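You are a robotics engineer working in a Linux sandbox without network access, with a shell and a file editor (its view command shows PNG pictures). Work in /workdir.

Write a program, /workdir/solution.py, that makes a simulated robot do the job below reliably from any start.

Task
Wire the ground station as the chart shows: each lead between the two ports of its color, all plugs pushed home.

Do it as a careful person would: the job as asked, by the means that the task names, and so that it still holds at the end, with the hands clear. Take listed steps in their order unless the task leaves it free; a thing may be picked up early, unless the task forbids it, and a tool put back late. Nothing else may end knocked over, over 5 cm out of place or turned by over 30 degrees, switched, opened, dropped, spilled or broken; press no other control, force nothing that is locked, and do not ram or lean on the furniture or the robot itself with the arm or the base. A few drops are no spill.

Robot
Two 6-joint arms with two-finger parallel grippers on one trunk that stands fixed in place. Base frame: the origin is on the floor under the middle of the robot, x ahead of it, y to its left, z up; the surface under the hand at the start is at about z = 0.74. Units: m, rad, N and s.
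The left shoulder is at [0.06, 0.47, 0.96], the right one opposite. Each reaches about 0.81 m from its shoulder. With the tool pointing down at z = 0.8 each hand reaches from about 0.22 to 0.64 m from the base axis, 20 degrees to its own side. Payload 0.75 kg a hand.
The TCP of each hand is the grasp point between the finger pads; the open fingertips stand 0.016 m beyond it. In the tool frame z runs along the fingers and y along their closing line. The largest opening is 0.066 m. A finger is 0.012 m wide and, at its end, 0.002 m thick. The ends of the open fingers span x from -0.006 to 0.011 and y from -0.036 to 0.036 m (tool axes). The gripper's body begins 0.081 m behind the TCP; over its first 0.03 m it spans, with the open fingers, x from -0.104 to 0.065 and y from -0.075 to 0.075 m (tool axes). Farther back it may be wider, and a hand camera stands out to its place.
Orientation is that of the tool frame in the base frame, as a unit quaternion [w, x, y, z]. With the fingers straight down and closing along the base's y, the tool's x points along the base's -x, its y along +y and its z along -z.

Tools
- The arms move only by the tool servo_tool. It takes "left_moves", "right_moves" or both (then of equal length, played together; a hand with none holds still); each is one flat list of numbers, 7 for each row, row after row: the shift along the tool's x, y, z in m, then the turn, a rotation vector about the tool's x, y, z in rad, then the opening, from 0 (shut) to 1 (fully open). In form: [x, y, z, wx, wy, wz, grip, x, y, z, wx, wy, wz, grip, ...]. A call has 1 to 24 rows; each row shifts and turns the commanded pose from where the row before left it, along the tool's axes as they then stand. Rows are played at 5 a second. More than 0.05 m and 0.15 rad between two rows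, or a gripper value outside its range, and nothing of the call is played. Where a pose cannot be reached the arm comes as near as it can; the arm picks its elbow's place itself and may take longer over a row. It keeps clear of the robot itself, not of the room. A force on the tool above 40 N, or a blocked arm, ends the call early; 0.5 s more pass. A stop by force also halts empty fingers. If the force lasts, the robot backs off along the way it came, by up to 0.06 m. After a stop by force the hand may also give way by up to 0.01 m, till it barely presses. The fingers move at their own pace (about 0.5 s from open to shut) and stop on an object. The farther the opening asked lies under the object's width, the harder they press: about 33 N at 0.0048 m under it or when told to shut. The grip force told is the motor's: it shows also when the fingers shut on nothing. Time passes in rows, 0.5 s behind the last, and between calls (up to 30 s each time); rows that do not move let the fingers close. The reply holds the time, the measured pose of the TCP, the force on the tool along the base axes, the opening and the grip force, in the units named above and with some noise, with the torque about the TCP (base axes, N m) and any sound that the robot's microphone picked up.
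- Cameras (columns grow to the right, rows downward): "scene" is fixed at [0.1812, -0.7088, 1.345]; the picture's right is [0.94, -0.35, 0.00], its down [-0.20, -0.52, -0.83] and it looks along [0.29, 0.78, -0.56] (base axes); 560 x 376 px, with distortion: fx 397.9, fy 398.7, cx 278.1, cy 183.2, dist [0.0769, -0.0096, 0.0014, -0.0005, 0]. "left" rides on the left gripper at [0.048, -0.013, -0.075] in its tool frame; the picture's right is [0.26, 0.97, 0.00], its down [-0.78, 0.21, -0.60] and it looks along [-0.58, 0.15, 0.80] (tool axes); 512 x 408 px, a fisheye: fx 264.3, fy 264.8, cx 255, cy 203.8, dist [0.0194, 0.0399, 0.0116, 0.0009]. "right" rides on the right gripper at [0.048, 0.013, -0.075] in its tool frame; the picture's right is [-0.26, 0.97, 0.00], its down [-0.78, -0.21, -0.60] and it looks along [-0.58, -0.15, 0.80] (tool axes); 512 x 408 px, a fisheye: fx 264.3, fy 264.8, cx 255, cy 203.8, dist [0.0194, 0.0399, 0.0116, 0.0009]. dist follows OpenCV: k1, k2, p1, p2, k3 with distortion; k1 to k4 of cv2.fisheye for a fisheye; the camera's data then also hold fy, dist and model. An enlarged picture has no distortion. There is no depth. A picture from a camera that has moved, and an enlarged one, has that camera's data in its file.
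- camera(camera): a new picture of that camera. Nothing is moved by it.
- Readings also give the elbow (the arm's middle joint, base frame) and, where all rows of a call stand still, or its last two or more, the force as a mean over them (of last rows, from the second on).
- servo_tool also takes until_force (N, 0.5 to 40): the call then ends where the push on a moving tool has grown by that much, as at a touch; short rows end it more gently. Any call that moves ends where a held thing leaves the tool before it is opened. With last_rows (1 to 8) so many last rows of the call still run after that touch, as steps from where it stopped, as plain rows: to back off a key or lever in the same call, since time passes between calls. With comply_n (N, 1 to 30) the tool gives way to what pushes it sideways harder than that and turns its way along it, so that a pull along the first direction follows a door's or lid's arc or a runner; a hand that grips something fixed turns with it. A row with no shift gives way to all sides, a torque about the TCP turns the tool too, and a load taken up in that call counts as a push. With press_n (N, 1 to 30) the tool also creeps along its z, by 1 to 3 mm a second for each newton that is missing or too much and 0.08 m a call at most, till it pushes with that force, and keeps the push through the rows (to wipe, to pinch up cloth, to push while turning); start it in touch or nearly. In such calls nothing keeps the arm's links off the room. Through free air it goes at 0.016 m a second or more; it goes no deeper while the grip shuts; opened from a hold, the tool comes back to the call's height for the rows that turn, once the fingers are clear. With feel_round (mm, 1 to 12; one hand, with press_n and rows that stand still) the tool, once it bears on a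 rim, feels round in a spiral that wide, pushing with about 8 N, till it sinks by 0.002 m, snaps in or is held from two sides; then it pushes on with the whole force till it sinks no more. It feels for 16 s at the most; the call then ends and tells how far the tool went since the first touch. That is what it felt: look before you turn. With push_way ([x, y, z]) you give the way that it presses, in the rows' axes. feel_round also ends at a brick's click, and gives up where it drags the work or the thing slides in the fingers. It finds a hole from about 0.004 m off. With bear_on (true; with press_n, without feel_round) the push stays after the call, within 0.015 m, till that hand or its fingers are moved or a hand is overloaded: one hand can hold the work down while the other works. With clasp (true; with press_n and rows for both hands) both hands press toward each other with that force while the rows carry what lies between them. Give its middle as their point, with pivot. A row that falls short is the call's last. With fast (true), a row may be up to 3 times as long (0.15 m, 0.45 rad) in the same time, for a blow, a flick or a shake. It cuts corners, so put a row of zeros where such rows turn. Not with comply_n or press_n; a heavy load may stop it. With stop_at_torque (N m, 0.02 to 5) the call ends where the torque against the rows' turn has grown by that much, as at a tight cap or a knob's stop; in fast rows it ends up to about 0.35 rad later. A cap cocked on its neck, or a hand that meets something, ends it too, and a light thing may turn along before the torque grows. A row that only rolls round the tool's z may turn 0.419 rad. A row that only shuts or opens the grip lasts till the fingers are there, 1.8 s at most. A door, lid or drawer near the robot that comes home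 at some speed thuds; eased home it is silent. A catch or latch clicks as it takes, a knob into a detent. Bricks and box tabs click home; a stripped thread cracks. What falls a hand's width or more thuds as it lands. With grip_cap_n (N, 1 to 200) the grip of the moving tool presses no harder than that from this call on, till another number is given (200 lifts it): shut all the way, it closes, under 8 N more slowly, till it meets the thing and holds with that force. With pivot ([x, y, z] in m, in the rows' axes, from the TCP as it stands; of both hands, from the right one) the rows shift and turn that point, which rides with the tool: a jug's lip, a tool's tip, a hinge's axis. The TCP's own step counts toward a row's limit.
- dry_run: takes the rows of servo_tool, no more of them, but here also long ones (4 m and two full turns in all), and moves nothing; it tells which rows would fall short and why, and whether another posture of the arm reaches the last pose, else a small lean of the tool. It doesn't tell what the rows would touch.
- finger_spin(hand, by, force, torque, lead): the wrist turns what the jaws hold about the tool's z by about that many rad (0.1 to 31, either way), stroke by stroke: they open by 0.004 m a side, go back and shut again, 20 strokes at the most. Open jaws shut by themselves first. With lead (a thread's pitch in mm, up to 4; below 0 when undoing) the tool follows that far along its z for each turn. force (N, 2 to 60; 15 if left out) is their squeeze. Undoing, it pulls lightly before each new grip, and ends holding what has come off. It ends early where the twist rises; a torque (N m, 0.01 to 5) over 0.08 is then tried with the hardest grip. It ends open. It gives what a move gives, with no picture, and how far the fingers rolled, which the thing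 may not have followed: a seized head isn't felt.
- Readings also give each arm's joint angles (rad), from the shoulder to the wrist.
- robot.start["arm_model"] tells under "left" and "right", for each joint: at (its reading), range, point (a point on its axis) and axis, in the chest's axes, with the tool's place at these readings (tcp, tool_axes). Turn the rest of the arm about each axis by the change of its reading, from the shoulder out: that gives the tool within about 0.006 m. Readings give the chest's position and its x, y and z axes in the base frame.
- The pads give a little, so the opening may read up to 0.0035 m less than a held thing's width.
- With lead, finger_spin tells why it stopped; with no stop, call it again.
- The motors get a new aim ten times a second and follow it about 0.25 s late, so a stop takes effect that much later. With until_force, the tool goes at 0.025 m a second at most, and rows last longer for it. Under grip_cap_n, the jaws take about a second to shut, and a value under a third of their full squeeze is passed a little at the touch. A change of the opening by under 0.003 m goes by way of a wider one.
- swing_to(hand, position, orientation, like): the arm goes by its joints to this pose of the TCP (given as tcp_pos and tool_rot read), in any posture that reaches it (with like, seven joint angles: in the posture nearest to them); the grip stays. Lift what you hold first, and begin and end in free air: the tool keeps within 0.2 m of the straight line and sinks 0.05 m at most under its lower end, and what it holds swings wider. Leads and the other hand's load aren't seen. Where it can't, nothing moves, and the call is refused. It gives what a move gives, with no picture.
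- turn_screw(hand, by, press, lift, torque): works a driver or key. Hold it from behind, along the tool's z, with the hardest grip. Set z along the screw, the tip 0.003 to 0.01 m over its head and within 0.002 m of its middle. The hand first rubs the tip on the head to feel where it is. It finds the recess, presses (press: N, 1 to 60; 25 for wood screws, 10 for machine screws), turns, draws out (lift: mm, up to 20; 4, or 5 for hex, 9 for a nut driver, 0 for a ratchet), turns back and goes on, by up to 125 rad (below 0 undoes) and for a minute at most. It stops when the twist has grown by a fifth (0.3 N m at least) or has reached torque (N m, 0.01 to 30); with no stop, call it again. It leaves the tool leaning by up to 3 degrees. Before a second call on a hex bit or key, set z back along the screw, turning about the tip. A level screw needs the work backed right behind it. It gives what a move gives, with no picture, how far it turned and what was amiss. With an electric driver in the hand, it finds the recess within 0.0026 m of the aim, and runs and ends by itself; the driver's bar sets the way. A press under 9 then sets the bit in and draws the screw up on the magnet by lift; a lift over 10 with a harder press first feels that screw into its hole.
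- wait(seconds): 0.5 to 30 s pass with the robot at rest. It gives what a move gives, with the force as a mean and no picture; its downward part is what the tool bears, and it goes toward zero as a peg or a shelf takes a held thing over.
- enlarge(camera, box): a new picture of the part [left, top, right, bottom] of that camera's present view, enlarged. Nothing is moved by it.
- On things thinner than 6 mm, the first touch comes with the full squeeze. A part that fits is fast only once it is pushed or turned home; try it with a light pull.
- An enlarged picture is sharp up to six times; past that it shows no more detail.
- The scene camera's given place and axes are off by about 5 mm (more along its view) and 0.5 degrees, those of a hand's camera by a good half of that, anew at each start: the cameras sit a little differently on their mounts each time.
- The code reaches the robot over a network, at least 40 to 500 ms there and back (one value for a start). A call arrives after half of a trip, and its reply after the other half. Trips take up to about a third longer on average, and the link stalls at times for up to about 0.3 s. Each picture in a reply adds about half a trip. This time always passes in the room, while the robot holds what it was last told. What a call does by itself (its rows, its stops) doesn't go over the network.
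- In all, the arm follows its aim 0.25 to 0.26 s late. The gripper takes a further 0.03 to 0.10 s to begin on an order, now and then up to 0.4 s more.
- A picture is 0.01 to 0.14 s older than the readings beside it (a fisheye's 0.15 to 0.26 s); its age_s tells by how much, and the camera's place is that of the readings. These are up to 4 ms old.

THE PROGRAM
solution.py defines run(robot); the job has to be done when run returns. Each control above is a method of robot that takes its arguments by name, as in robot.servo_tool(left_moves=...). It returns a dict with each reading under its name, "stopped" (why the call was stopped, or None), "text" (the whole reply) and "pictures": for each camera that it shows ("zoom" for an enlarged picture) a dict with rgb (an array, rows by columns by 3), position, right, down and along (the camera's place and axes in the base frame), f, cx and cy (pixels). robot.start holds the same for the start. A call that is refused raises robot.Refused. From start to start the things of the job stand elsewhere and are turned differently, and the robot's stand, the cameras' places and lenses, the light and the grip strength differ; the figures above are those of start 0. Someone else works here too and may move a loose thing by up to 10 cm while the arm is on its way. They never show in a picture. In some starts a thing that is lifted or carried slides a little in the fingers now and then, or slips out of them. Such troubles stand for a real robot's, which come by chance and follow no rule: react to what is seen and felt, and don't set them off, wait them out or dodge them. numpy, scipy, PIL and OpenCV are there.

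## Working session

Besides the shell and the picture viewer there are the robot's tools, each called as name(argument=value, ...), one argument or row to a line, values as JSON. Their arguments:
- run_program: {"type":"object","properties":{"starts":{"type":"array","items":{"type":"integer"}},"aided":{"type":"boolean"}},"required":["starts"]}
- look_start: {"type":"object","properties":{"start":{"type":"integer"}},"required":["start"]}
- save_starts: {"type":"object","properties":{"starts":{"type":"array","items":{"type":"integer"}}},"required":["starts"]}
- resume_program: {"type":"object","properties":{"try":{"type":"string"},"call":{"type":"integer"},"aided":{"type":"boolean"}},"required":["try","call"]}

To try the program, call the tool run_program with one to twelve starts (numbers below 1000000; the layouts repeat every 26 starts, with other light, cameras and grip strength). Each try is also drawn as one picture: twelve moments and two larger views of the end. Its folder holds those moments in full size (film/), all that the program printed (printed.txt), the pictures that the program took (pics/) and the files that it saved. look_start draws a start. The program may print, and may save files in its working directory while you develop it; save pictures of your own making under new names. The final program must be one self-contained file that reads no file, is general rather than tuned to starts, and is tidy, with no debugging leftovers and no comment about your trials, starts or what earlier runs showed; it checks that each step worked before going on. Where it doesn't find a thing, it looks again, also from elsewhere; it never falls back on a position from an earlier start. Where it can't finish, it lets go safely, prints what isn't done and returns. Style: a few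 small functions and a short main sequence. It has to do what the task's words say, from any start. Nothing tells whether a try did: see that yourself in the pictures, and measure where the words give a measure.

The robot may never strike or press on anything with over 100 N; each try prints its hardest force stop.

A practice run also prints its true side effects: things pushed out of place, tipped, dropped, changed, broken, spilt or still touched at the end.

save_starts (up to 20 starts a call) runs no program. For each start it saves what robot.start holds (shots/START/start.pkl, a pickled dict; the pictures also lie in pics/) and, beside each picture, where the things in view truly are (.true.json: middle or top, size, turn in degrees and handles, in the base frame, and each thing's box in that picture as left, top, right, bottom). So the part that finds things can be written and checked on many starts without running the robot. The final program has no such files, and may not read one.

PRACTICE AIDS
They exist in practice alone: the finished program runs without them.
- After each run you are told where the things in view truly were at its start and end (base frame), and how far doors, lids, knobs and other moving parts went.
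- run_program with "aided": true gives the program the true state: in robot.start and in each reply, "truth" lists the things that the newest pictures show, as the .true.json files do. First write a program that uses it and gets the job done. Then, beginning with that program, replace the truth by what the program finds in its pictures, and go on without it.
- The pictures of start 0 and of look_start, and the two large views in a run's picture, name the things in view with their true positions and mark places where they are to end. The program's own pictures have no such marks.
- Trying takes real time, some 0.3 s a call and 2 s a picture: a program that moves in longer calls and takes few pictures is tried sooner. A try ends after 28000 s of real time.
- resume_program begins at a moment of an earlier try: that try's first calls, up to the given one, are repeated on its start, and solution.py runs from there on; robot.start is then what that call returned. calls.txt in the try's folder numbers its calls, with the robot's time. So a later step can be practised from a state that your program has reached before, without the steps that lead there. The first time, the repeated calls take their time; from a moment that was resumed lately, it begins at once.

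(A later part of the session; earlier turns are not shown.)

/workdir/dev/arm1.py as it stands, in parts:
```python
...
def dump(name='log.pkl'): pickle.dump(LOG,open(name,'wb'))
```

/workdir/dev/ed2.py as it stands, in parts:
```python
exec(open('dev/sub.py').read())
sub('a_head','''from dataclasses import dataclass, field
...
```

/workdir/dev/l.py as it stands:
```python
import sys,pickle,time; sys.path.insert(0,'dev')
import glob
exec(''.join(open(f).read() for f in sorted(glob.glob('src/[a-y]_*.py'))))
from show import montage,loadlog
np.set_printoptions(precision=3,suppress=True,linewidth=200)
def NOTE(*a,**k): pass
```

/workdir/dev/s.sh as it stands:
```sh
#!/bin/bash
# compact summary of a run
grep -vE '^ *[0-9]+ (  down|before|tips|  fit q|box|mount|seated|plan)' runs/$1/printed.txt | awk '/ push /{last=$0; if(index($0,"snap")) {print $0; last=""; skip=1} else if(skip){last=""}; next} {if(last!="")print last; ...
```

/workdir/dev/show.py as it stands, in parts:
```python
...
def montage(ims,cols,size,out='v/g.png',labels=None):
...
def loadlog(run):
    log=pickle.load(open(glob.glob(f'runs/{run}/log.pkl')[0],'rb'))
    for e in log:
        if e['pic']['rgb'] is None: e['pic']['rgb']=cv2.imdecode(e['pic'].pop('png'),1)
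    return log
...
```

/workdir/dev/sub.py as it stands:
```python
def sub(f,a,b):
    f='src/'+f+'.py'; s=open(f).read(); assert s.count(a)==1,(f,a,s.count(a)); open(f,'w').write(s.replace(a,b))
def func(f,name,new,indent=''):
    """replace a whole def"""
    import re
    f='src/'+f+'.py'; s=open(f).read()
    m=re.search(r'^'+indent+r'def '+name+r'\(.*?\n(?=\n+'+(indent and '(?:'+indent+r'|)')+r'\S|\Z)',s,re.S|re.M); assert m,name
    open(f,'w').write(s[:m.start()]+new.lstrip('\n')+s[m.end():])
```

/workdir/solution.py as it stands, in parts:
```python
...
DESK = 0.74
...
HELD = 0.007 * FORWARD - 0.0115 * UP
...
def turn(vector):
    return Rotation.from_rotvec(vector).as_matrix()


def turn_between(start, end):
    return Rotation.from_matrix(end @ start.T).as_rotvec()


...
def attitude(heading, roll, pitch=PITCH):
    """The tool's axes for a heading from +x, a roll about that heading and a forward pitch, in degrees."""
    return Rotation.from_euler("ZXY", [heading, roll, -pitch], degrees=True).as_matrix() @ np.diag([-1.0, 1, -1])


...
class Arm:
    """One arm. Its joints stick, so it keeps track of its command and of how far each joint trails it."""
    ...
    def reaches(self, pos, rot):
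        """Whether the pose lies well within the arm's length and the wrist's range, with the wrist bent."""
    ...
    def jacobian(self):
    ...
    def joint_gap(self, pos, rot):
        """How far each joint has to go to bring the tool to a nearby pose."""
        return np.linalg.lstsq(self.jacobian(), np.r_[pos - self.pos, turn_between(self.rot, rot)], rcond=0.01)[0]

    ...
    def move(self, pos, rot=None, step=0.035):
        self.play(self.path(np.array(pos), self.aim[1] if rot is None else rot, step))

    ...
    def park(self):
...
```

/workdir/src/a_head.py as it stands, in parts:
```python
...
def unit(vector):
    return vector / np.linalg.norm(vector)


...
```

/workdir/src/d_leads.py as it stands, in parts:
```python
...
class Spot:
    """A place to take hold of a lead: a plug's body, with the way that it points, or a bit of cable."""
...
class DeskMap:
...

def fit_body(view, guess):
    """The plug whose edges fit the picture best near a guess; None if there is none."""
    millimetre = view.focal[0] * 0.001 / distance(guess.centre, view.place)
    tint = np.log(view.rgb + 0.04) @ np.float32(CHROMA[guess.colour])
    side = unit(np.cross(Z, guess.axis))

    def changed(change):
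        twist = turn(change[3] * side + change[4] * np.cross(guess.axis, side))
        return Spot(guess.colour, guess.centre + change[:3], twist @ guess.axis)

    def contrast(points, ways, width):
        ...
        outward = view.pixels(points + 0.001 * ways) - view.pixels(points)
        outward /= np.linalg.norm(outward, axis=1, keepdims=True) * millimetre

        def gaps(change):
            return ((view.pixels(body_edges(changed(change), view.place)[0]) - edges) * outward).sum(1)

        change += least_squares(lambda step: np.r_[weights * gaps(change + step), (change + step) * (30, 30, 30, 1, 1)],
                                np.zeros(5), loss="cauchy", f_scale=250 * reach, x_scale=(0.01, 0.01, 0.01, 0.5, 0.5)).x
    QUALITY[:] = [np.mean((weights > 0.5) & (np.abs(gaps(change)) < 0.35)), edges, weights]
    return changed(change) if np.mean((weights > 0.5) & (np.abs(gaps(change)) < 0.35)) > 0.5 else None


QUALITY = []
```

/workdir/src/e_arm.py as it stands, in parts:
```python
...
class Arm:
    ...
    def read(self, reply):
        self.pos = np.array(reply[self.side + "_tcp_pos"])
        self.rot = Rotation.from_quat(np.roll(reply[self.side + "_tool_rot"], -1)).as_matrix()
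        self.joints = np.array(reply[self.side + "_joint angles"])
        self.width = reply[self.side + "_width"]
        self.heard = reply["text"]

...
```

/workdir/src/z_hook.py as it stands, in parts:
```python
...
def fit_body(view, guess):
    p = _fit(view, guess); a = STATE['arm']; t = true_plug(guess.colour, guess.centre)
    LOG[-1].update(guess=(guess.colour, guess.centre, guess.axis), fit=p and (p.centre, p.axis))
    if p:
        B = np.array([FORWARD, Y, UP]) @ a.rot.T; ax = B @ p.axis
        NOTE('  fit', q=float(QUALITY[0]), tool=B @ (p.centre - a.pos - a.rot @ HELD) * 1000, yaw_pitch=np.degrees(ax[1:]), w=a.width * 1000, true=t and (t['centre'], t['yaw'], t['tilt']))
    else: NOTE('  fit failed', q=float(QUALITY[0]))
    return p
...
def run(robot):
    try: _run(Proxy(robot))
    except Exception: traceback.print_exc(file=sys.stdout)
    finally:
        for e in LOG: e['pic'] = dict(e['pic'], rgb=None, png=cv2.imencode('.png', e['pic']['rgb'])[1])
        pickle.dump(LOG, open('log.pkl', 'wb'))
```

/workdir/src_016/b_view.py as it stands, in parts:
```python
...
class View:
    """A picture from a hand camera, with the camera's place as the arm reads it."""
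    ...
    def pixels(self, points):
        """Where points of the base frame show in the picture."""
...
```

```bash
cd /workdir && dev/s.sh 017_start18 | grep -v ' line ' | head -120
```

```text
 101 handle colour=red at=[0.489 0.218 0.747] port=RECEIVERDC arm=left awkward=False crowded=False
 122  shut at=[-0.2 -1.2 0.9] slant=-39.99 w=10.80
the red plug sits badly in the fingers
 155 handle colour=red at=[0.431 0.224 0.747] port=RECEIVERDC arm=left awkward=False crowded=False
 174  shut at=[0.6 -2.1 0.7] slant=-0.00 w=10.80
 195 push err=[11.8 -0.5 -0.1] lead=5.50 F[-13.2 6.3 7.1] w10.8 snap true [0.517, 0.17, 0.78] 86.0 89
 229 handle colour=blue at=[0.465 0.115 0.746] port=POWERB arm=left awkward=False crowded=False
 251  shut at=[-0.5 -1.6 0.5] slant=-20.00 w=10.80
 277 push err=[8.5 -4.0 -6.4] lead=18.90 F[-19.5 16.7 6.9] w11.0  true [0.514, -0.047, 0.775] 108.0 103
 303 push err=[10.4 -4.3 -8.1] lead=19.30 F[-21.1 18.6 4.5] w11.0  true [0.514, -0.047, 0.775] 111.0 105
the blue plug sits badly in the fingers
 342 handle colour=blue at=[0.433 -0.034 0.746] port=POWERB arm=right awkward=False crowded=False
 367  shut at=[-0.6 4.3 1.3] slant=0.00 w=11.50
 399 push err=[10.8 2.1 -8.9] lead=19.40 F[-21.5 -16.7 7.4] w11.5  true [0.514, -0.043, 0.774] 109.0 107
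 429 push err=[13.7 1.9 -7.8] lead=19.20 F[-21.9 -15.8 6.8] w10.8  true [0.515, -0.043, 0.776] 135.0 103
 455 push err=[11.8 2.1 -7.0] lead=18.50 F[-20.0 -13.1 5.8] w10.8  true [0.513, -0.043, 0.775] 141.0 103
 464   fit failed q=0.45
the blue plug is not in the fingers
 494 handle colour=blue at=[0.442 -0.035 0.746] port=POWERB arm=right awkward=True crowded=False
 494 tug arm=left at=[0.401 -0.014 0.746] angles=[-23.1 0.0 30.0] end=[0.380 0.040 0.746]
 513  shut at=[2.3 -2.1 -0.9] slant=0.00 w=2.90
 515 dragged w=2.90
 545 handle colour=blue at=[0.420 0.036 0.746] port=POWERB arm=left awkward=False crowded=False
the left arm did not get through: stopped in row 1 (left hand): the force on the tool passed its limit at 40 N (the readings are from after 
 594 handle colour=yellow at=[0.439 -0.245 0.747] port=RECORDERIN arm=right awkward=False crowded=False
 613  shut at=[-2.3 5.5 1.9] slant=-0.00 w=10.80
 643 push err=[6.3 0.1 -7.3] lead=18.80 F[-19.4 -9.3 4.2] w11.0  true [0.507, -0.139, 0.775] -69.0 100
the yellow plug sits badly in the fingers
 678 handle colour=yellow at=[0.430 -0.127 0.747] port=RECORDERIN arm=right awkward=False crowded=False
 694  shut at=[0.3 3.7 2.1] slant=-0.00 w=10.80
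 723 push err=[15.5 -0.3 -0.3] lead=5.40 F[-10.8 -7.8 6.8] w10.8 snap true [0.518, -0.139, 0.78] -92.0 89
 757 handle colour=blue at=[0.422 0.038 0.746] port=POWERB arm=left awkward=False crowded=False
 778  shut at=[1.8 -0.6 0.5] slant=0.00 w=11.30
 804 push err=[8.0 -3.4 -6.2] lead=19.40 F[-19.4 13.0 4.7] w10.8  true [0.513, -0.047, 0.775] 96.0 105
 830 push err=[10.0 -3.8 -7.3] lead=19.70 F[-20.4 17.9 4.5] w10.8  true [0.514, -0.047, 0.775] 96.0 105
 844   fit failed q=0.44
the blue plug is not in the fingers
 874 handle colour=blue at=[0.426 -0.034 0.746] port=POWERB arm=right awkward=True crowded=False
 874 tug arm=left at=[0.363 -0.004 0.746] angles=[-16.9 0.0 30.0] end=[0.300 -0.000 0.746]
 894  shut at=[3.0 -0.2 -1.0] slant=-0.00 w=2.40
 896 dragged w=2.20
 926 handle colour=blue at=[0.354 -0.340 0.746] port=MONITORDC arm=right awkward=False crowded=False
 947  shut at=[-0.6 2.8 1.7] slant=0.00 w=10.80
 970 push err=[12.4 1.1 0.3] lead=9.70 F[-25.7 -7.9 15.2] w10.8 snap true [0.517, -0.31, 0.78] -91.0 89
1004 handle colour=red at=[0.377 -0.178 0.746] port=POWERA arm=right awkward=True crowded=True
1004 tug arm=left at=[0.352 -0.139 0.746] angles=[-60.6 0.0 30.0] end=[0.340 -0.080 0.746]
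1025  shut at=[3.0 0.2 -1.5] slant=-0.00 w=2.90
1027 dragged w=2.90
1057 handle colour=red at=[0.375 -0.110 0.747] port=POWERA arm=right awkward=True crowded=True
1057 tug arm=left at=[0.319 0.107 0.746] angles=[43.7 0.0 30.0] end=[0.380 0.200 0.747]
1079  shut at=[-0.6 -2.8 -0.9] slant=-0.00 w=2.40
1081 dragged w=2.40
1111 handle colour=blue at=[0.494 -0.240 0.746] port=POWERB arm=right awkward=False crowded=False
the blue lead did not lie to hand where it had been seen
1142 handle colour=red at=[0.361 -0.081 0.746] port=POWERA arm=right awkward=False crowded=True
1164  shut at=[-0.6 1.1 3.3] slant=-0.00 w=10.80
1191 push err=[11.1 0.4 -0.4] lead=7.30 F[-10.9 -10.4 5.2] w10.8 snap true [0.517, 0.015, 0.78] -87.0 90
1225 handle colour=blue at=[0.494 -0.241 0.746] port=POWERB arm=right awkward=False crowded=False
the blue lead did not lie to hand where it had been seen
1256 handle colour=blue at=[0.494 -0.242 0.746] port=POWERB arm=right awkward=True crowded=False
1256 tug arm=right at=[0.432 -0.182 0.746] angles=[-32.7 0.0 30.0] end=[0.340 -0.120 0.746]
1278  shut at=[-0.9 3.5 -3.3] slant=-0.00 w=2.20
1280 dragged w=2.20
1310 resync off=[3.4 8.2 6.1]
1310 handle colour=yellow at=[0.313 0.220 0.747] port=RECEIVERAV arm=left awkward=False crowded=False
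1330  shut at=[-2.3 -0.9 1.1] slant=0.00 w=10.80
1353 push err=[2.7 -3.6 -1.0] lead=10.40 F[-13.4 5.5 5.2] w10.8  true [0.505, 0.107, 0.78] 87.0 89
1371 push err=[15.2 -0.6 -1.1] lead=5.20 F[-8.8 4.4 3.2] w10.8 snap true [0.518, 0.11, 0.78] 92.0 91
1405 handle colour=green at=[0.228 0.130 0.746] port=RECORDEROUT arm=right awkward=False crowded=False
1411   fit failed q=0.45
from close by, the green plug did not lie to hand
1439 handle colour=green at=[0.228 0.130 0.746] port=RECORDEROUT arm=right awkward=False crowded=False
1445   fit failed q=0.49
from close by, the green plug did not lie to hand
1473 handle colour=green at=[0.228 0.130 0.746] port=RECORDEROUT arm=right awkward=True crowded=False
1473 tug arm=left at=[0.229 0.074 0.746] angles=[-103.6 0.0 30.0] end=[0.300 0.040 0.746]
the left arm did not get through: out of reach
1511 handle colour=green at=[0.228 0.130 0.746] port=RECORDEROUT arm=right awkward=False crowded=False
1517   fit failed q=0.44
from close by, the green plug did not lie to hand
1545 handle colour=green at=[0.224 -0.342 0.746] port=MONITORAV arm=right awkward=False crowded=False
the right arm did not get through: out of reach
1580 handle colour=green at=[0.223 -0.342 0.746] port=MONITORAV arm=right awkward=False crowded=False
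the right arm did not get through: out of reach
1612 handle colour=green at=[0.224 -0.342 0.746] port=MONITORAV arm=right awkward=True crowded=False
1612 tug arm=right at=[0.227 -0.296 0.746] angles=[-86.3 0.0 30.0] end=[0.260 -0.200 0.746]
the right arm did not get through: out of reach
1644 handle colour=green at=[0.223 -0.342 0.746] port=MONITORAV arm=right awkward=False crowded=False
the right arm did not get through: out of reach
1676 handle colour=green at=[0.228 0.130 0.746] port=RECORDEROUT arm=right awkward=True crowded=False
1676 tug arm=left at=[0.231 0.054 0.746] angles=[-95.8 0.0 30.0] end=[0.260 -0.000 0.746]
the left arm did not get through: out of reach
1714 handle colour=blue at=[0.423 -0.168 0.746] port=POWERB arm=right awkward=False crowded=False
1737  shut at=[-0.2 4.9 1.3] slant=-0.00 w=10.80
1762 push err=[10.2 0.3 -1.1] lead=4.90 F[-10.5 -8.4 6.5] w10.8 snap true [0.515, -0.045, 0.779] -79.0 92
1796 handle colour=green at=[0.223 -0.342 0.746] port=MONITORAV arm=right awkward=True crowded=False
1796 tug arm=right at=[0.224 -0.275 0.746] angles=[-83.0 0.0 30.0] end=[0.260 -0.200 0.746]
the right arm did not get through: out of reach
1828 handle colour=green at=[0.227 0.130 0.746] port=RECORDEROUT arm=right awkward=False crowded=False
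1834   fit failed q=0.40
from close by, the green plug did not lie to hand
1862 handle colour=green at=[0.223 -0.341 0.746] port=MONITORAV arm=right awkward=False crowded=False
the right arm did not get through: out of reach
1894 handle colour=green at=[0.228 0.130 0.746] port=RECORDEROUT arm=right awkward=True crowded=False
1894 tug arm=left at=[0.232 0.035 0.746] angles=[-98.4 0.0 30.0] end=[0.300 -0.000 0.746]
the left arm did not get through: out of reach
1932 handle colour=green at=[0.223 -0.341 0.746] port=MONITORAV arm=right awkward=True crowded=False
1932 tug arm=right at=[0.223 -0.254 0.746] angles=[-90.1 0.0 30.0] end=[0.260 -0.200 0.746]
the right arm did not get through: out of reach
1964 handle colour=green at=[0.228 0.130 0.746] port=RECORDEROUT arm=right awkward=False crowded=False
1970   fit failed q=0.42
from close by, the green plug did not lie to hand
1998 handle colour=green at=[0.223 -0.342 0.746] port=MONITORAV arm=right awkward=False crowded=False
the right arm did not get through: out of reach
2030 handle colour=green at=[0.228 0.130 0.746] port=RECORDEROUT arm=right awkward=True crowded=False
2030 tug arm=left at=[0.229 0.075 0.746] angles=[-103.4 0.0 30.0] end=[0.300 0.040 0.746]
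the left arm did not get through: out of reach
Not plugged in: RECORDER OUT, MONITOR AV
```

```bash
cd /workdir && sed -n '/^ 521 handle/,/^ 568/p' runs/017_start5/printed.txt | cut -c1-260; sed -n '/^1069 handle/,/^1121/p' runs/017_start5/printed.txt | cut -c1-200; sed -n '521,545p' runs/017_start5/calls.txt | cut -c1-200
```

```text
 521 handle colour=yellow at=[0.340 0.241 0.746] port=RECEIVERAV arm=None awkward=True crowded=True
 521 plan cost=0.25 n=464
 521 tug arm=left at=[0.427 0.244 0.746] angles=[-4.4 0.0 30.0] end=[0.420 0.080 0.746]
 534   down at=[0.1 -1.1 2.9] turn=[0.2 -0.3 -0.4] F=[-0.8 1.2 1.5]
 535   down at=[0.6 -1.5 2.4] turn=[-0.1 -0.4 -0.2] F=[-4.6 3.2 7.1]
 536   down at=[1.1 -2.1 2.5] turn=[-0.2 -0.6 -0.1] F=[-7.9 5.5 11.9]
 537   down at=[1.3 -2.3 2.5] turn=[-0.1 -0.9 0.1] F=[-11.8 5.5 17.1]
the left arm did not get through: stopped in row 1 (left hand): the force on the tool passed its limit at 40 N (the readings are from after the stop); the commanded pose is now the measured one
 568 handle colour=blue at=[0.329 0.322 0.746] port=POWERB arm=left awkward=False crowded=False
1069 handle colour=yellow at=[0.344 0.247 0.747] port=RECEIVERAV arm=None awkward=True crowded=True
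1069 plan cost=0.20 n=490
1069 tug arm=left at=[0.413 0.249 0.746] angles=[-4.8 0.0 30.0] end=[0.420 0.120 0.747]
1087   down at=[-2.0 -1.7 3.1] turn=[-0.1 0.4 0.2] F=[0.5 0.2 0.6]
1088   down at=[-2.1 -1.9 2.4] turn=[-0.3 0.2 0.3] F=[-2.0 -0.2 4.5]
1089   down at=[-1.9 -2.1 2.4] turn=[-0.4 -0.0 0.4] F=[-7.6 2.8 11.0]
1090   down at=[-1.7 -2.3 2.4] turn=[-0.3 -0.2 0.4] F=[-11.5 4.8 18.4]
the left arm did not get through: stopped in row 1 (left hand): the force on the tool passed its limit at 45 N (the readings are from after the stop); the commanded pose is now the measured one
1121 handle colour=yellow at=[0.344 0.253 0.747] port=RECEIVERAV arm=None awkward=True crowded=True
521 547.5 s servo_tool
522 549.7 s servo_tool
523 550.5 s servo_tool
524 550.7 s camera
525 552.0 s servo_tool
526 552.9 s servo_tool
527 553.0 s camera
528 553.9 s servo_tool
529 554.7 s servo_tool
530 554.9 s camera
531 556.0 s servo_tool
532 557.0 s servo_tool
533 557.8 s servo_tool
534 558.7 s servo_tool
535 559.5 s servo_tool
536 560.3 s servo_tool
537 561.2 s servo_tool
538 562.1 s servo_tool
539 563.1 s servo_tool
540 564.2 s servo_tool
541 565.2 s servo_tool
542 566.5 s servo_tool
543 567.7 s servo_tool
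544 569.3 s servo_tool
545 570.4 s servo_tool
```

```bash
cd /workdir && python3 dev/show.py 4 440 017_start5 483 545 pick_up,hover,tug
```

```text
(no output)
```

View /workdir/v/g.png

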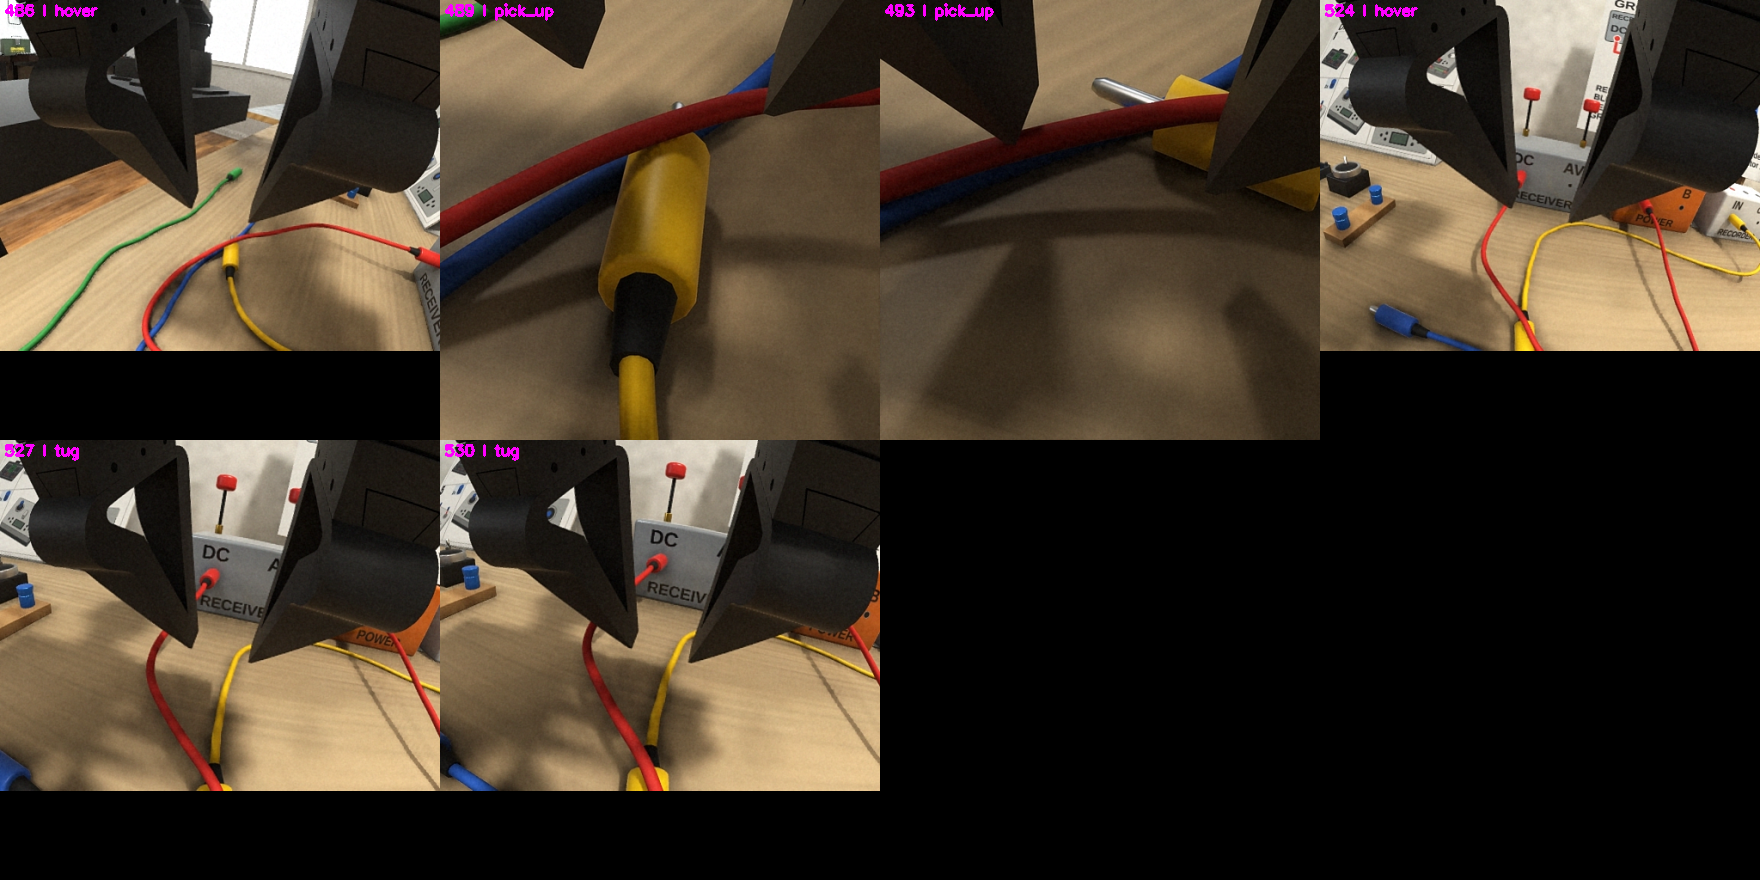

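```bash
cd /workdir && cat dev/r4.py; cat > dev/r5.py <<'EOF'
# overlays of failed (or all) fits: r5.py run[:lo:hi] ...
exec(open('dev/l.py').read())
ims=[];lab=[]
for a in sys.argv[1:]:
    run,*r=a.split(':')
    for e in loadlog(run):
        if 'guess' not in e or (r and not int(r[0])<=e['call']<=int(r[1])) or (not r and e['fit'] is not None): continue
        v=View(e['pic'],e['balance'],e['shift']); p=fit_body(v,Spot(*e['guess'])); q,edges,w=QUALITY[:3]
        im=np.ascontiguousarray((np.clip(v.rgb,0,1)**0.7*255).astype(np.uint8))
        for (x,y),ww in zip(edges,w): cv2.circle(im,(int(x),int(y)),3,(0,255,255) if ww>0.5 else (255,0,255),-1)
        g=v.pixels(e['guess'][1]); cv2.drawMarker(im,(int(g[0]),int(g[1])),(255,255,255))
        ims.append(im[::-1,::-1]); lab.append(f"{run[4:]} {e['call']} {q:.2f}")
montage(ims[:20],5,360,labels=lab)
EOF
python3 dev/r5.py 017_start5 017_start18 017_start10
```

```text
exec(open('dev/l.py').read())
ims=[];labels=[]
lo,hi=(int(sys.argv[2]),int(sys.argv[3])) if len(sys.argv)>3 else (0,9999)
for e in loadlog(sys.argv[1]):
    if 'guess' in e and lo<=e['call']<=hi and (len(sys.argv)<5 or any(t in e['tag'] for t in sys.argv[4].split(','))):
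        v=View(e['pic'],e['balance'],e.get('shift',0)); g=Spot(*e['guess']); t=time.time(); p=fit_body(v,g); t=time.time()-t
        im=((v.rgb.clip(0,1)**0.7)*255).astype(np.uint8).copy()
        for q,w in zip(QUALITY[1],QUALITY[2]): cv2.circle(im,tuple(int(x*16) for x in q),32,(255,255,255) if w>0.5 else (0,0,255),1,cv2.LINE_AA,4)
        if p:
            for q in v.pixels(body_edges(p,v.place)[0]): cv2.circle(im,tuple(int(x*16) for x in q),16,(0,255,255),-1,cv2.LINE_AA,4)
            B = np.array([FORWARD, Y, UP]) @ e['rot'].T
            print(e['call'],e['side'],e['tag'],round(QUALITY[0],2),(B@(p.centre-e['pos']-e['rot']@HELD)*1000).round(1),np.degrees((B@p.axis)[1:]).round(1),p.centre,round(t,2))
        else: print(e['call'],'fail',QUALITY[0])
        ims.append(im[::-1,::-1]); labels.append(e['call'])
montage(ims,4 if len(ims)<13 else 6,480 if len(ims)<13 else 320,labels=labels)
```

View /workdir/v/g.png

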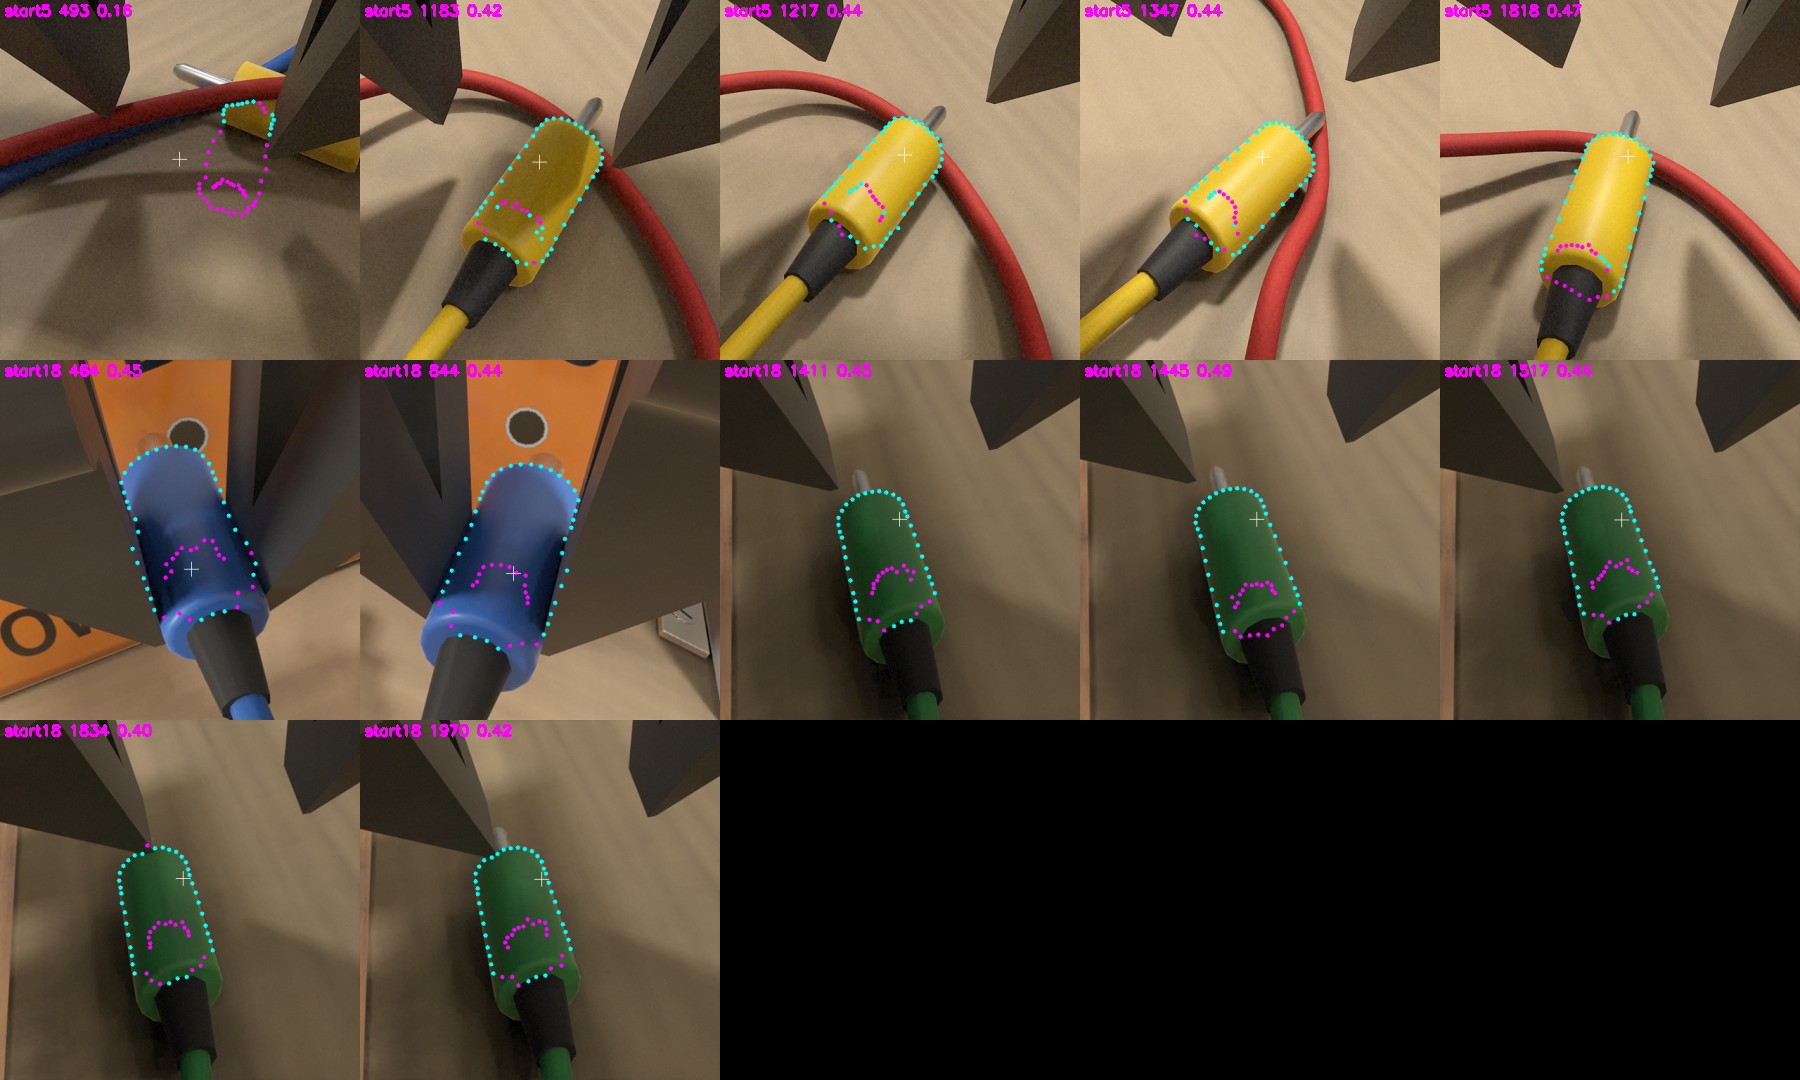

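```bash
cd /workdir && python3 - <<'EOF'
exec(open('dev/sub.py').read())
sub('d_leads','''def fit_body(view, guess):
    """The plug whose edges fit the picture best near a guess; None if there is none."""
''','''def fit_edges(view, guess):
    """Moves a guessed plug onto the edges in the picture. Returns the share of its outline that fits, and the plug."""
''')
s=open('src/d_leads.py').read()
s=s[:s.index('    QUALITY[:] =')]+'''    QUALITY[:] = [np.mean((weights > 0.5) & (np.abs(gaps(change)) < 0.35)), edges, weights]
    return np.mean((weights > 0.5) & (np.abs(gaps(change)) < 0.35)), changed(change)


def fit_body(view, guess):
    """The plug that fits the picture best near a guess; None if there is none."""
    best = 0.5, None
    for nearer, slope in ((0, 0), (0.15, 0), (0.1, 0.25), (-0.12, 0), (0, -0.2)):
        start = Spot(guess.colour, guess.centre + nearer * (view.place - guess.centre), unit(guess.axis + slope * Z))
        best = max(best, fit_edges(view, start), key=lambda fit: fit[0])
        if best[0] > 0.7:
            break
    QUALITY[0] = best[0]
    return best[1]


QUALITY = []
'''
open('src/d_leads.py','w').write(s)
EOF
cat > dev/r6.py <<'EOF'
exec(open('dev/l.py').read())
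for run in sys.argv[1:]:
    for e in loadlog(run):
        if 'guess' not in e: continue
        v=View(e['pic'],e['balance'],e['shift']); g=Spot(*e['guess']); q0,p0=fit_edges(v,g)
        if q0>0.7: continue
        p=fit_body(v,g)
        print(run,e['call'],e['tag'],g.colour,round(q0,2),round(QUALITY[0],2),p and ((p.centre-p0.centre)*1000).round(1),p and ((p.centre-g.centre)*1000).round(1),p and np.degrees(p.axis[2]).round(1))
EOF
python3 dev/r6.py 017_start5 017_start18 017_start10 017_start13
```

```text
017_start5 489 pick_up yellow 0.69 0.69 [0. 0. 0.] [ 3.8 -4.9 -0.6] -1.0
017_start5 493 pick_up yellow 0.16 0.5 None None None
017_start5 828 line_up blue 0.69 0.71 [ 0. -0. -0.] [ 0.1  0.3 -0. ] 0.4
017_start5 1179 pick_up yellow 0.51 0.87 [3.9 3.8 2.1] [10.4  9.5  2.8] 4.1
017_start5 1183 pick_up yellow 0.42 0.89 [3.5 3.3 1.7] [4.2 7.1 0.5] 3.9
017_start5 1217 pick_up yellow 0.44 0.85 [ 2.6  1.6 -0.5] [9.9 9.3 3.1] 3.5
017_start5 1347 pick_up yellow 0.44 0.85 [ 2.3  1.1 -0.2] [9.2 8.9 3.3] 4.5
017_start5 1431 pick_up yellow 0.51 0.87 [2.3 1.4 0.5] [11.   9.9  3.5] 4.6
017_start5 1434 pick_up yellow 0.53 0.87 [3.2 1.7 0.5] [ 2.3  3.1 -0.8] 4.0
017_start5 1445 held_plug yellow 0.51 0.78 [-0.4 -0.4  1.2] [3.5 1.  4.4] 12.4
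017_start5 1818 pick_up yellow 0.47 0.87 [-0.2 -0.5 -1.8] [11.6 15.2  3.3] 4.9
017_start5 1852 pick_up yellow 0.55 0.87 [-0.2 -1.3 -2.1] [ 8.9 11.   2.9] 5.3
017_start18 460 line_up blue 0.53 0.78 [-2.2  0.6 -2.3] [-1.3 -1.   5.2] 6.1
017_start18 464 line_up blue 0.45 0.84 [-1.7  0.5 -2.6] [-2.5 -1.1  4.5] 21.3
017_start18 648 line_up yellow 0.51 0.78 [-11.2   2.    3.7] [0.6 0.  0.1] 15.3
017_start18 835 line_up blue 0.53 0.76 [-7.4  0.2  2.8] [-2.8  0.9  2.3] 7.6
017_start18 839 line_up blue 0.51 0.78 [-6.7 -0.1  0.7] [-2.4  1.1  1.5] 13.8
017_start18 844 line_up blue 0.44 0.8 [-5.1 -0.  -0.7] [-3.1  1.2  1.6] 18.3
017_start18 1333 held_plug yellow 0.56 0.6 [-0.2  0.8 -0.2] [0.5 2.6 0.2] 4.7
017_start18 1411 pick_up green 0.45 0.89 [-0.6 -5.2  0.5] [ -7.1 -17.    5.3] 5.0
017_start18 1445 pick_up green 0.49 0.87 [-0.4 -3.5  0.6] [ -6.7 -16.1   5.2] 5.2
017_start18 1517 pick_up green 0.44 0.87 [-0.7 -6.1  1.3] [ -6.5 -16.2   5.3] 4.9
017_start18 1740 held_plug blue 0.69 0.69 [ 0. -0. -0.] [ 1.7 -0.7  0.6] -1.0
017_start18 1768 is_seated blue 0.53 0.53 [0. 0. 0.] [-0.  -1.2  1.3] -0.2
017_start18 1834 pick_up green 0.4 0.87 [-0.5 -5.2  0.2] [ -7.  -17.2   5.8] 4.7
017_start18 1970 pick_up green 0.42 0.85 [-0.5 -5.8  0.8] [ -7.5 -16.8   5.7] 4.8
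017_start10 587 held_plug yellow 0.69 0.71 [-0. -0. -0.] [-1.4  2.2  1.4] 0.9
017_start13 284 held_plug yellow 0.67 0.69 [-0.  -0.1  0. ] [ 0.4  0.5 -0.9] 2.3
```

```bash
cd /workdir && sed -n '/^ 229 handle/,/^ 342/p' runs/017_start18/printed.txt | grep -v down | cut -c1-170; sed -n '/^ 594 handle/,/^ 678/p' runs/017_start18/printed.txt | grep -v down | cut -c1-170
```

```text
 229 handle colour=blue at=[0.465 0.115 0.746] port=POWERB arm=left awkward=False crowded=False
 235   fit q=0.91 tool=[-1.8 3.5 -38.4] yaw_pitch=[19.3 1.6] w=31.00 true=([0.464, 0.114, 0.746], 169.0, 90)
 238   fit q=0.91 tool=[-0.6 1.7 -15.5] yaw_pitch=[19.7 -0.5] w=31.00 true=([0.464, 0.114, 0.746], 169.0, 90)
 251  shut at=[-0.5 -1.6 0.5] slant=-20.00 w=10.80
 254   fit q=0.85 tool=[2.2 -0.4 0.2] yaw_pitch=[-0.9 2.7] w=10.80 true=([0.46, 0.11, 0.764], 158.0, 93)
 261   fit q=0.80 tool=[2.0 0.1 0.3] yaw_pitch=[-0.3 2.7] w=10.80 true=([0.491, -0.048, 0.781], 92.0, 92)
 261 line score=0.92 turn=[-0.0 2.1 -0.7] off=[-1.6 -0.2 -0.1] hole=[0.0 0.0 -0.2]
 262 before err=[-10.8 0.5 -0.0] F[-2.3 4.0 1.7] w10.8  true [0.496, -0.044, 0.779] 89.0 90
 263 before err=[-9.2 -2.0 -0.8] F[-2.7 3.9 0.3] w10.8  true [0.498, -0.046, 0.779] 89.0 90
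 264 before err=[-5.3 -0.4 -0.0] F[-2.8 4.4 0.9] w10.8  true [0.501, -0.044, 0.779] 89.0 90
 265 before err=[-2.6 0.8 0.4] F[-2.9 4.5 0.2] w10.8  true [0.504, -0.043, 0.78] 89.0 90
 266 push err=[0.6 -0.4 -0.0] lead=-0.70 F[-3.5 4.1 -0.2] w10.8  true [0.507, -0.044, 0.779] 88.0 89
 267 push err=[2.0 -0.8 0.7] lead=0.40 F[-2.0 3.8 1.2] w10.8  true [0.508, -0.045, 0.78] 89.0 90
 268 push err=[2.7 -0.7 0.4] lead=2.20 F[-6.8 6.4 2.7] w10.8  true [0.509, -0.045, 0.78] 90.0 90
 269 push err=[4.3 -1.1 0.1] lead=3.10 F[-8.9 8.2 5.2] w10.8  true [0.511, -0.045, 0.78] 91.0 90
 270 push err=[5.6 -1.5 -0.2] lead=4.30 F[-12.0 11.0 5.6] w10.8  true [0.512, -0.045, 0.78] 92.0 91
 271 push err=[6.5 -1.6 -0.3] lead=5.90 F[-9.6 7.2 5.4] w10.8  true [0.513, -0.045, 0.779] 93.0 91
 272 push err=[6.7 -1.9 -1.6] lead=8.20 F[-13.1 12.7 5.9] w10.8  true [0.513, -0.046, 0.779] 95.0 93
 273 push err=[7.4 -2.8 -3.4] lead=10.00 F[-15.5 15.1 6.2] w10.8  true [0.513, -0.046, 0.777] 100.0 97
 274 push err=[7.7 -3.0 -4.0] lead=12.20 F[-14.0 10.4 3.9] w10.8  true [0.513, -0.046, 0.777] 102.0 98
 275 push err=[7.9 -3.2 -4.5] lead=14.50 F[-15.1 13.2 5.8] w10.8  true [0.513, -0.046, 0.777] 104.0 99
 276 push err=[8.1 -3.5 -5.1] lead=16.80 F[-18.8 14.6 4.9] w10.8  true [0.513, -0.047, 0.776] 105.0 101
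 277 push err=[8.5 -4.0 -6.4] lead=18.90 F[-19.5 16.7 6.9] w11.0  true [0.514, -0.047, 0.775] 108.0 103
 282   fit q=0.75 tool=[1.9 0.2 1.6] yaw_pitch=[-0.3 9.9] w=10.80 true=([0.492, -0.047, 0.782], 98.0, 96)
 282 line score=0.89 turn=[-0.0 6.6 -2.3] off=[-2.2 -0.4 0.3] hole=[0.0 0.0 0.2]
 286   fit q=0.76 tool=[2.2 0.3 1.7] yaw_pitch=[-0.1 10.1] w=10.80 true=([0.487, -0.048, 0.781], 89.0, 89)
 286 line score=0.93 turn=[0.0 0.3 -0.5] off=[0.8 0.1 0.2] hole=[0.0 -0.2 0.2]
 287 before err=[-10.2 0.4 -0.5] F[-2.7 3.5 0.1] w10.8  true [0.495, -0.044, 0.78] 88.0 89
 288 before err=[-9.1 0.1 0.5] F[-3.6 3.8 1.1] w10.8  true [0.496, -0.044, 0.78] 88.0 89
 289 before err=[-4.5 0.5 -0.2] F[-3.9 4.8 0.7] w10.8  true [0.501, -0.044, 0.78] 88.0 89
 290 before err=[-2.8 -0.7 0.5] F[-3.8 3.8 0.8] w10.8  true [0.502, -0.045, 0.78] 88.0 89
 291 push err=[0.5 1.1 -0.5] lead=-0.80 F[-3.0 4.6 0.4] w10.8  true [0.506, -0.043, 0.78] 88.0 89
 292 push err=[2.5 -0.2 0.4] lead=-0.30 F[-5.6 6.2 1.9] w10.8  true [0.508, -0.044, 0.78] 88.0 89
 293 push err=[4.6 -0.5 0.1] lead=0.10 F[-9.3 8.1 3.4] w10.8  true [0.51, -0.045, 0.78] 88.0 89
 294 push err=[5.6 -1.0 -0.3] lead=1.60 F[-7.6 6.8 2.9] w10.8  true [0.511, -0.045, 0.78] 91.0 90
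 295 push err=[6.8 -1.3 -0.7] lead=2.90 F[-11.4 12.7 5.5] w10.8  true [0.512, -0.045, 0.78] 92.0 91
 296 push err=[7.4 -1.8 -2.0] lead=4.80 F[-11.1 11.7 5.0] w10.8  true [0.512, -0.045, 0.779] 95.0 93
 297 push err=[8.0 -1.9 -1.9] lead=6.70 F[-11.1 9.8 4.3] w10.8  true [0.513, -0.045, 0.779] 95.0 93
 298 push err=[8.4 -2.2 -3.7] lead=8.80 F[-14.2 13.1 5.4] w10.8  true [0.513, -0.046, 0.778] 99.0 96
 299 push err=[8.7 -2.8 -4.9] lead=11.00 F[-16.5 15.1 3.8] w10.8  true [0.513, -0.046, 0.777] 102.0 98
 300 push err=[9.3 -3.2 -5.9] lead=12.90 F[-11.5 10.1 5.0] w11.0  true [0.513, -0.047, 0.776] 105.0 100
 301 push err=[9.4 -3.3 -6.1] lead=15.30 F[-16.2 12.8 4.7] w11.0  true [0.514, -0.047, 0.776] 106.0 101
 302 push err=[10.0 -3.7 -7.1] lead=17.20 F[-19.1 18.1 5.9] w11.0  true [0.514, -0.047, 0.775] 108.0 103
 303 push err=[10.4 -4.3 -8.1] lead=19.30 F[-21.1 18.6 4.5] w11.0  true [0.514, -0.047, 0.775] 111.0 105
 312   fit q=0.80 tool=[0.6 0.3 3.2] yaw_pitch=[-0.2 16.4] w=10.80 true=([0.488, -0.045, 0.781], 96.0, 95)
the blue plug sits badly in the fingers
 342 handle colour=blue at=[0.433 -0.034 0.746] port=POWERB arm=right awkward=False crowded=False
 594 handle colour=yellow at=[0.439 -0.245 0.747] port=RECORDERIN arm=right awkward=False crowded=False
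 600   fit q=0.80 tool=[17.4 -6.5 -46.9] yaw_pitch=[-0.9 -0.9] w=25.90 true=([0.458, -0.259, 0.746], -148.0, 90)
 604   fit q=0.89 tool=[2.2 0.1 -12.3] yaw_pitch=[-0.9 -0.1] w=25.90 true=([0.458, -0.259, 0.746], -148.0, 90)
 613  shut at=[-2.3 5.5 1.9] slant=-0.00 w=10.80
 616   fit q=0.80 tool=[2.3 0.4 -1.4] yaw_pitch=[-0.7 2.2] w=10.80 true=([0.453, -0.249, 0.772], -143.0, 93)
 622   fit q=0.76 tool=[2.0 -0.3 -1.3] yaw_pitch=[-1.0 1.8] w=10.80 true=([0.487, -0.136, 0.782], -83.0, 92)
 622 line score=0.87 turn=[0.2 3.4 -2.5] off=[-1.0 1.7 -0.4] hole=[0.0 0.6 0.0]
 628   fit q=0.76 tool=[1.9 -0.2 -1.2] yaw_pitch=[-0.7 1.9] w=10.80 true=([0.482, -0.135, 0.781], -94.0, 89)
 628 line score=0.87 turn=[-0.0 -0.4 0.3] off=[2.8 -0.3 0.3] hole=[0.0 1.6 0.6]
 629 before err=[-11.8 0.4 -0.8] F[-1.5 -2.4 0.0] w10.8  true [0.491, -0.138, 0.781] -93.0 89
 630 before err=[-7.3 0.0 1.2] F[-1.9 -1.4 1.4] w10.8  true [0.495, -0.139, 0.782] -93.0 89
 631 before err=[-5.1 0.6 -0.3] F[-3.1 -2.4 0.6] w10.8  true [0.497, -0.138, 0.781] -93.0 89
 632 before err=[-2.4 -0.3 -0.1] F[-1.8 -1.6 1.2] w10.8  true [0.5, -0.139, 0.781] -93.0 89
 633 push err=[0.1 0.2 -0.2] lead=0.00 F[-3.8 -3.4 1.0] w10.8  true [0.503, -0.139, 0.781] -92.0 89
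 634 push err=[2.1 -0.8 -0.8] lead=0.50 F[-2.9 -2.0 1.1] w10.8  true [0.504, -0.14, 0.78] -93.0 89
 635 push err=[3.6 0.5 -0.2] lead=1.50 F[-3.4 -3.1 -0.3] w10.8  true [0.506, -0.138, 0.781] -93.0 89
 636 push err=[4.4 0.5 -0.7] lead=3.20 F[-7.0 -5.8 3.2] w10.8  true [0.506, -0.138, 0.78] -93.0 88
 637 push err=[4.7 0.6 -0.8] lead=5.40 F[-9.8 -6.0 4.6] w10.8  true [0.506, -0.138, 0.78] -94.0 88
 638 push err=[4.8 0.5 -0.8] lead=7.80 F[-10.8 -5.7 5.1] w10.8  true [0.507, -0.138, 0.78] -94.0 88
 639 push err=[4.8 0.5 -1.4] lead=10.30 F[-14.7 -6.7 7.0] w10.8  true [0.507, -0.138, 0.78] -93.0 89
 640 push err=[5.6 0.5 -3.9] lead=12.00 F[-17.6 -8.9 6.6] w11.0  true [0.507, -0.138, 0.778] -83.0 94
 641 push err=[5.4 0.4 -5.1] lead=14.70 F[-17.3 -9.1 6.6] w10.8  true [0.507, -0.138, 0.777] -79.0 95
 642 push err=[5.6 0.1 -5.8] lead=17.00 F[-18.3 -10.6 5.4] w11.0  true [0.507, -0.139, 0.776] -75.0 97
 643 push err=[6.3 0.1 -7.3] lead=18.80 F[-19.4 -9.3 4.2] w11.0  true [0.507, -0.139, 0.775] -69.0 100
 648   fit q=0.51 tool=[12.1 -1.3 -2.9] yaw_pitch=[-1.8 4.8] w=10.80 true=([0.487, -0.136, 0.783], -58.0, 105)
the yellow plug sits badly in the fingers
 678 handle colour=yellow at=[0.430 -0.127 0.747] port=RECORDERIN arm=right awkward=False crowded=False
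```

```bash
cd /workdir && cat > dev/x1.py <<'EOF'

import pickle
def NOTE(*a, **k): pass
def run(robot):
    arms = [Arm(robot, s) for s in ("left", "right")]
    data, dry = [], []
    for arm in arms: arm.park()
    for arm in arms:
        for heading, y in ((0, 0.1), (70, 0.25)):
            arm.opening = 0
            rot = attitude(heading * arm.sign, 0)
            p = np.array([0.375, y * arm.sign, DESK + 0.05])
            arm.move(p, rot)
            rng = np.random.default_rng(1)
            for i in range(22):
                depth = 0.032 + min(i, 3) * 0.002
                d = rng.normal(size=3) * (0.002, 0.002, 0.001) if i > 3 else 0 * X
                w = rng.normal(size=3) * 0.015 if i > 3 else 0 * X
                aim = p - depth * Z + d, turn(w) @ rot
                try: arm.move(*aim)
                except Trouble as t: print(t); break
                r = robot.wait(seconds=0.5); arm.read(r)
                data.append((arm.side, heading, arm.joint_gap(*arm.aim), arm.jacobian(), np.r_[r[arm.side + '_wrist_force'], r[arm.side + '_ft_torque']]))
            arm.move(p, rot)
        arm.park()
    arm = arms[1]
    for y in (-0.38, -0.25, -0.12, 0.0, 0.12):
        for h in (-130, -110, -90, -70, -45, 0, 45, 70, 90, 110, 130):
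            row = ''
            for x in (0.20, 0.22, 0.24, 0.26, 0.28, 0.31):
                rot = attitude(h, 0); pos = np.array([x, y, 0.7465]) - rot @ HELD
                if not arm.reaches(pos, rot): row += ' '; continue
                rows, last = [], arm.aim
                for q, R in ((pos + 0.1 * Z, attitude(h / 2, 0, 10)), (pos + 0.1 * Z, rot), (pos, rot)):
                    rows += [*last[1].T @ (q - last[0]), *last[1].T @ turn_between(last[1], R), 0.4]; last = q, R
                t = robot.dry_run(right_moves=[float(v) for v in rows])['text']
                dry.append((x, y, h, t)); row += '.' if 'short' not in t or 'no row' in t.lower() else 'X'
            print(y, h, row)
    pickle.dump((data, dry), open('x1.pkl', 'wb'))
EOF
cat src/[a-e]_*.py dev/x1.py > solution.py
```

```text
(no output)
```

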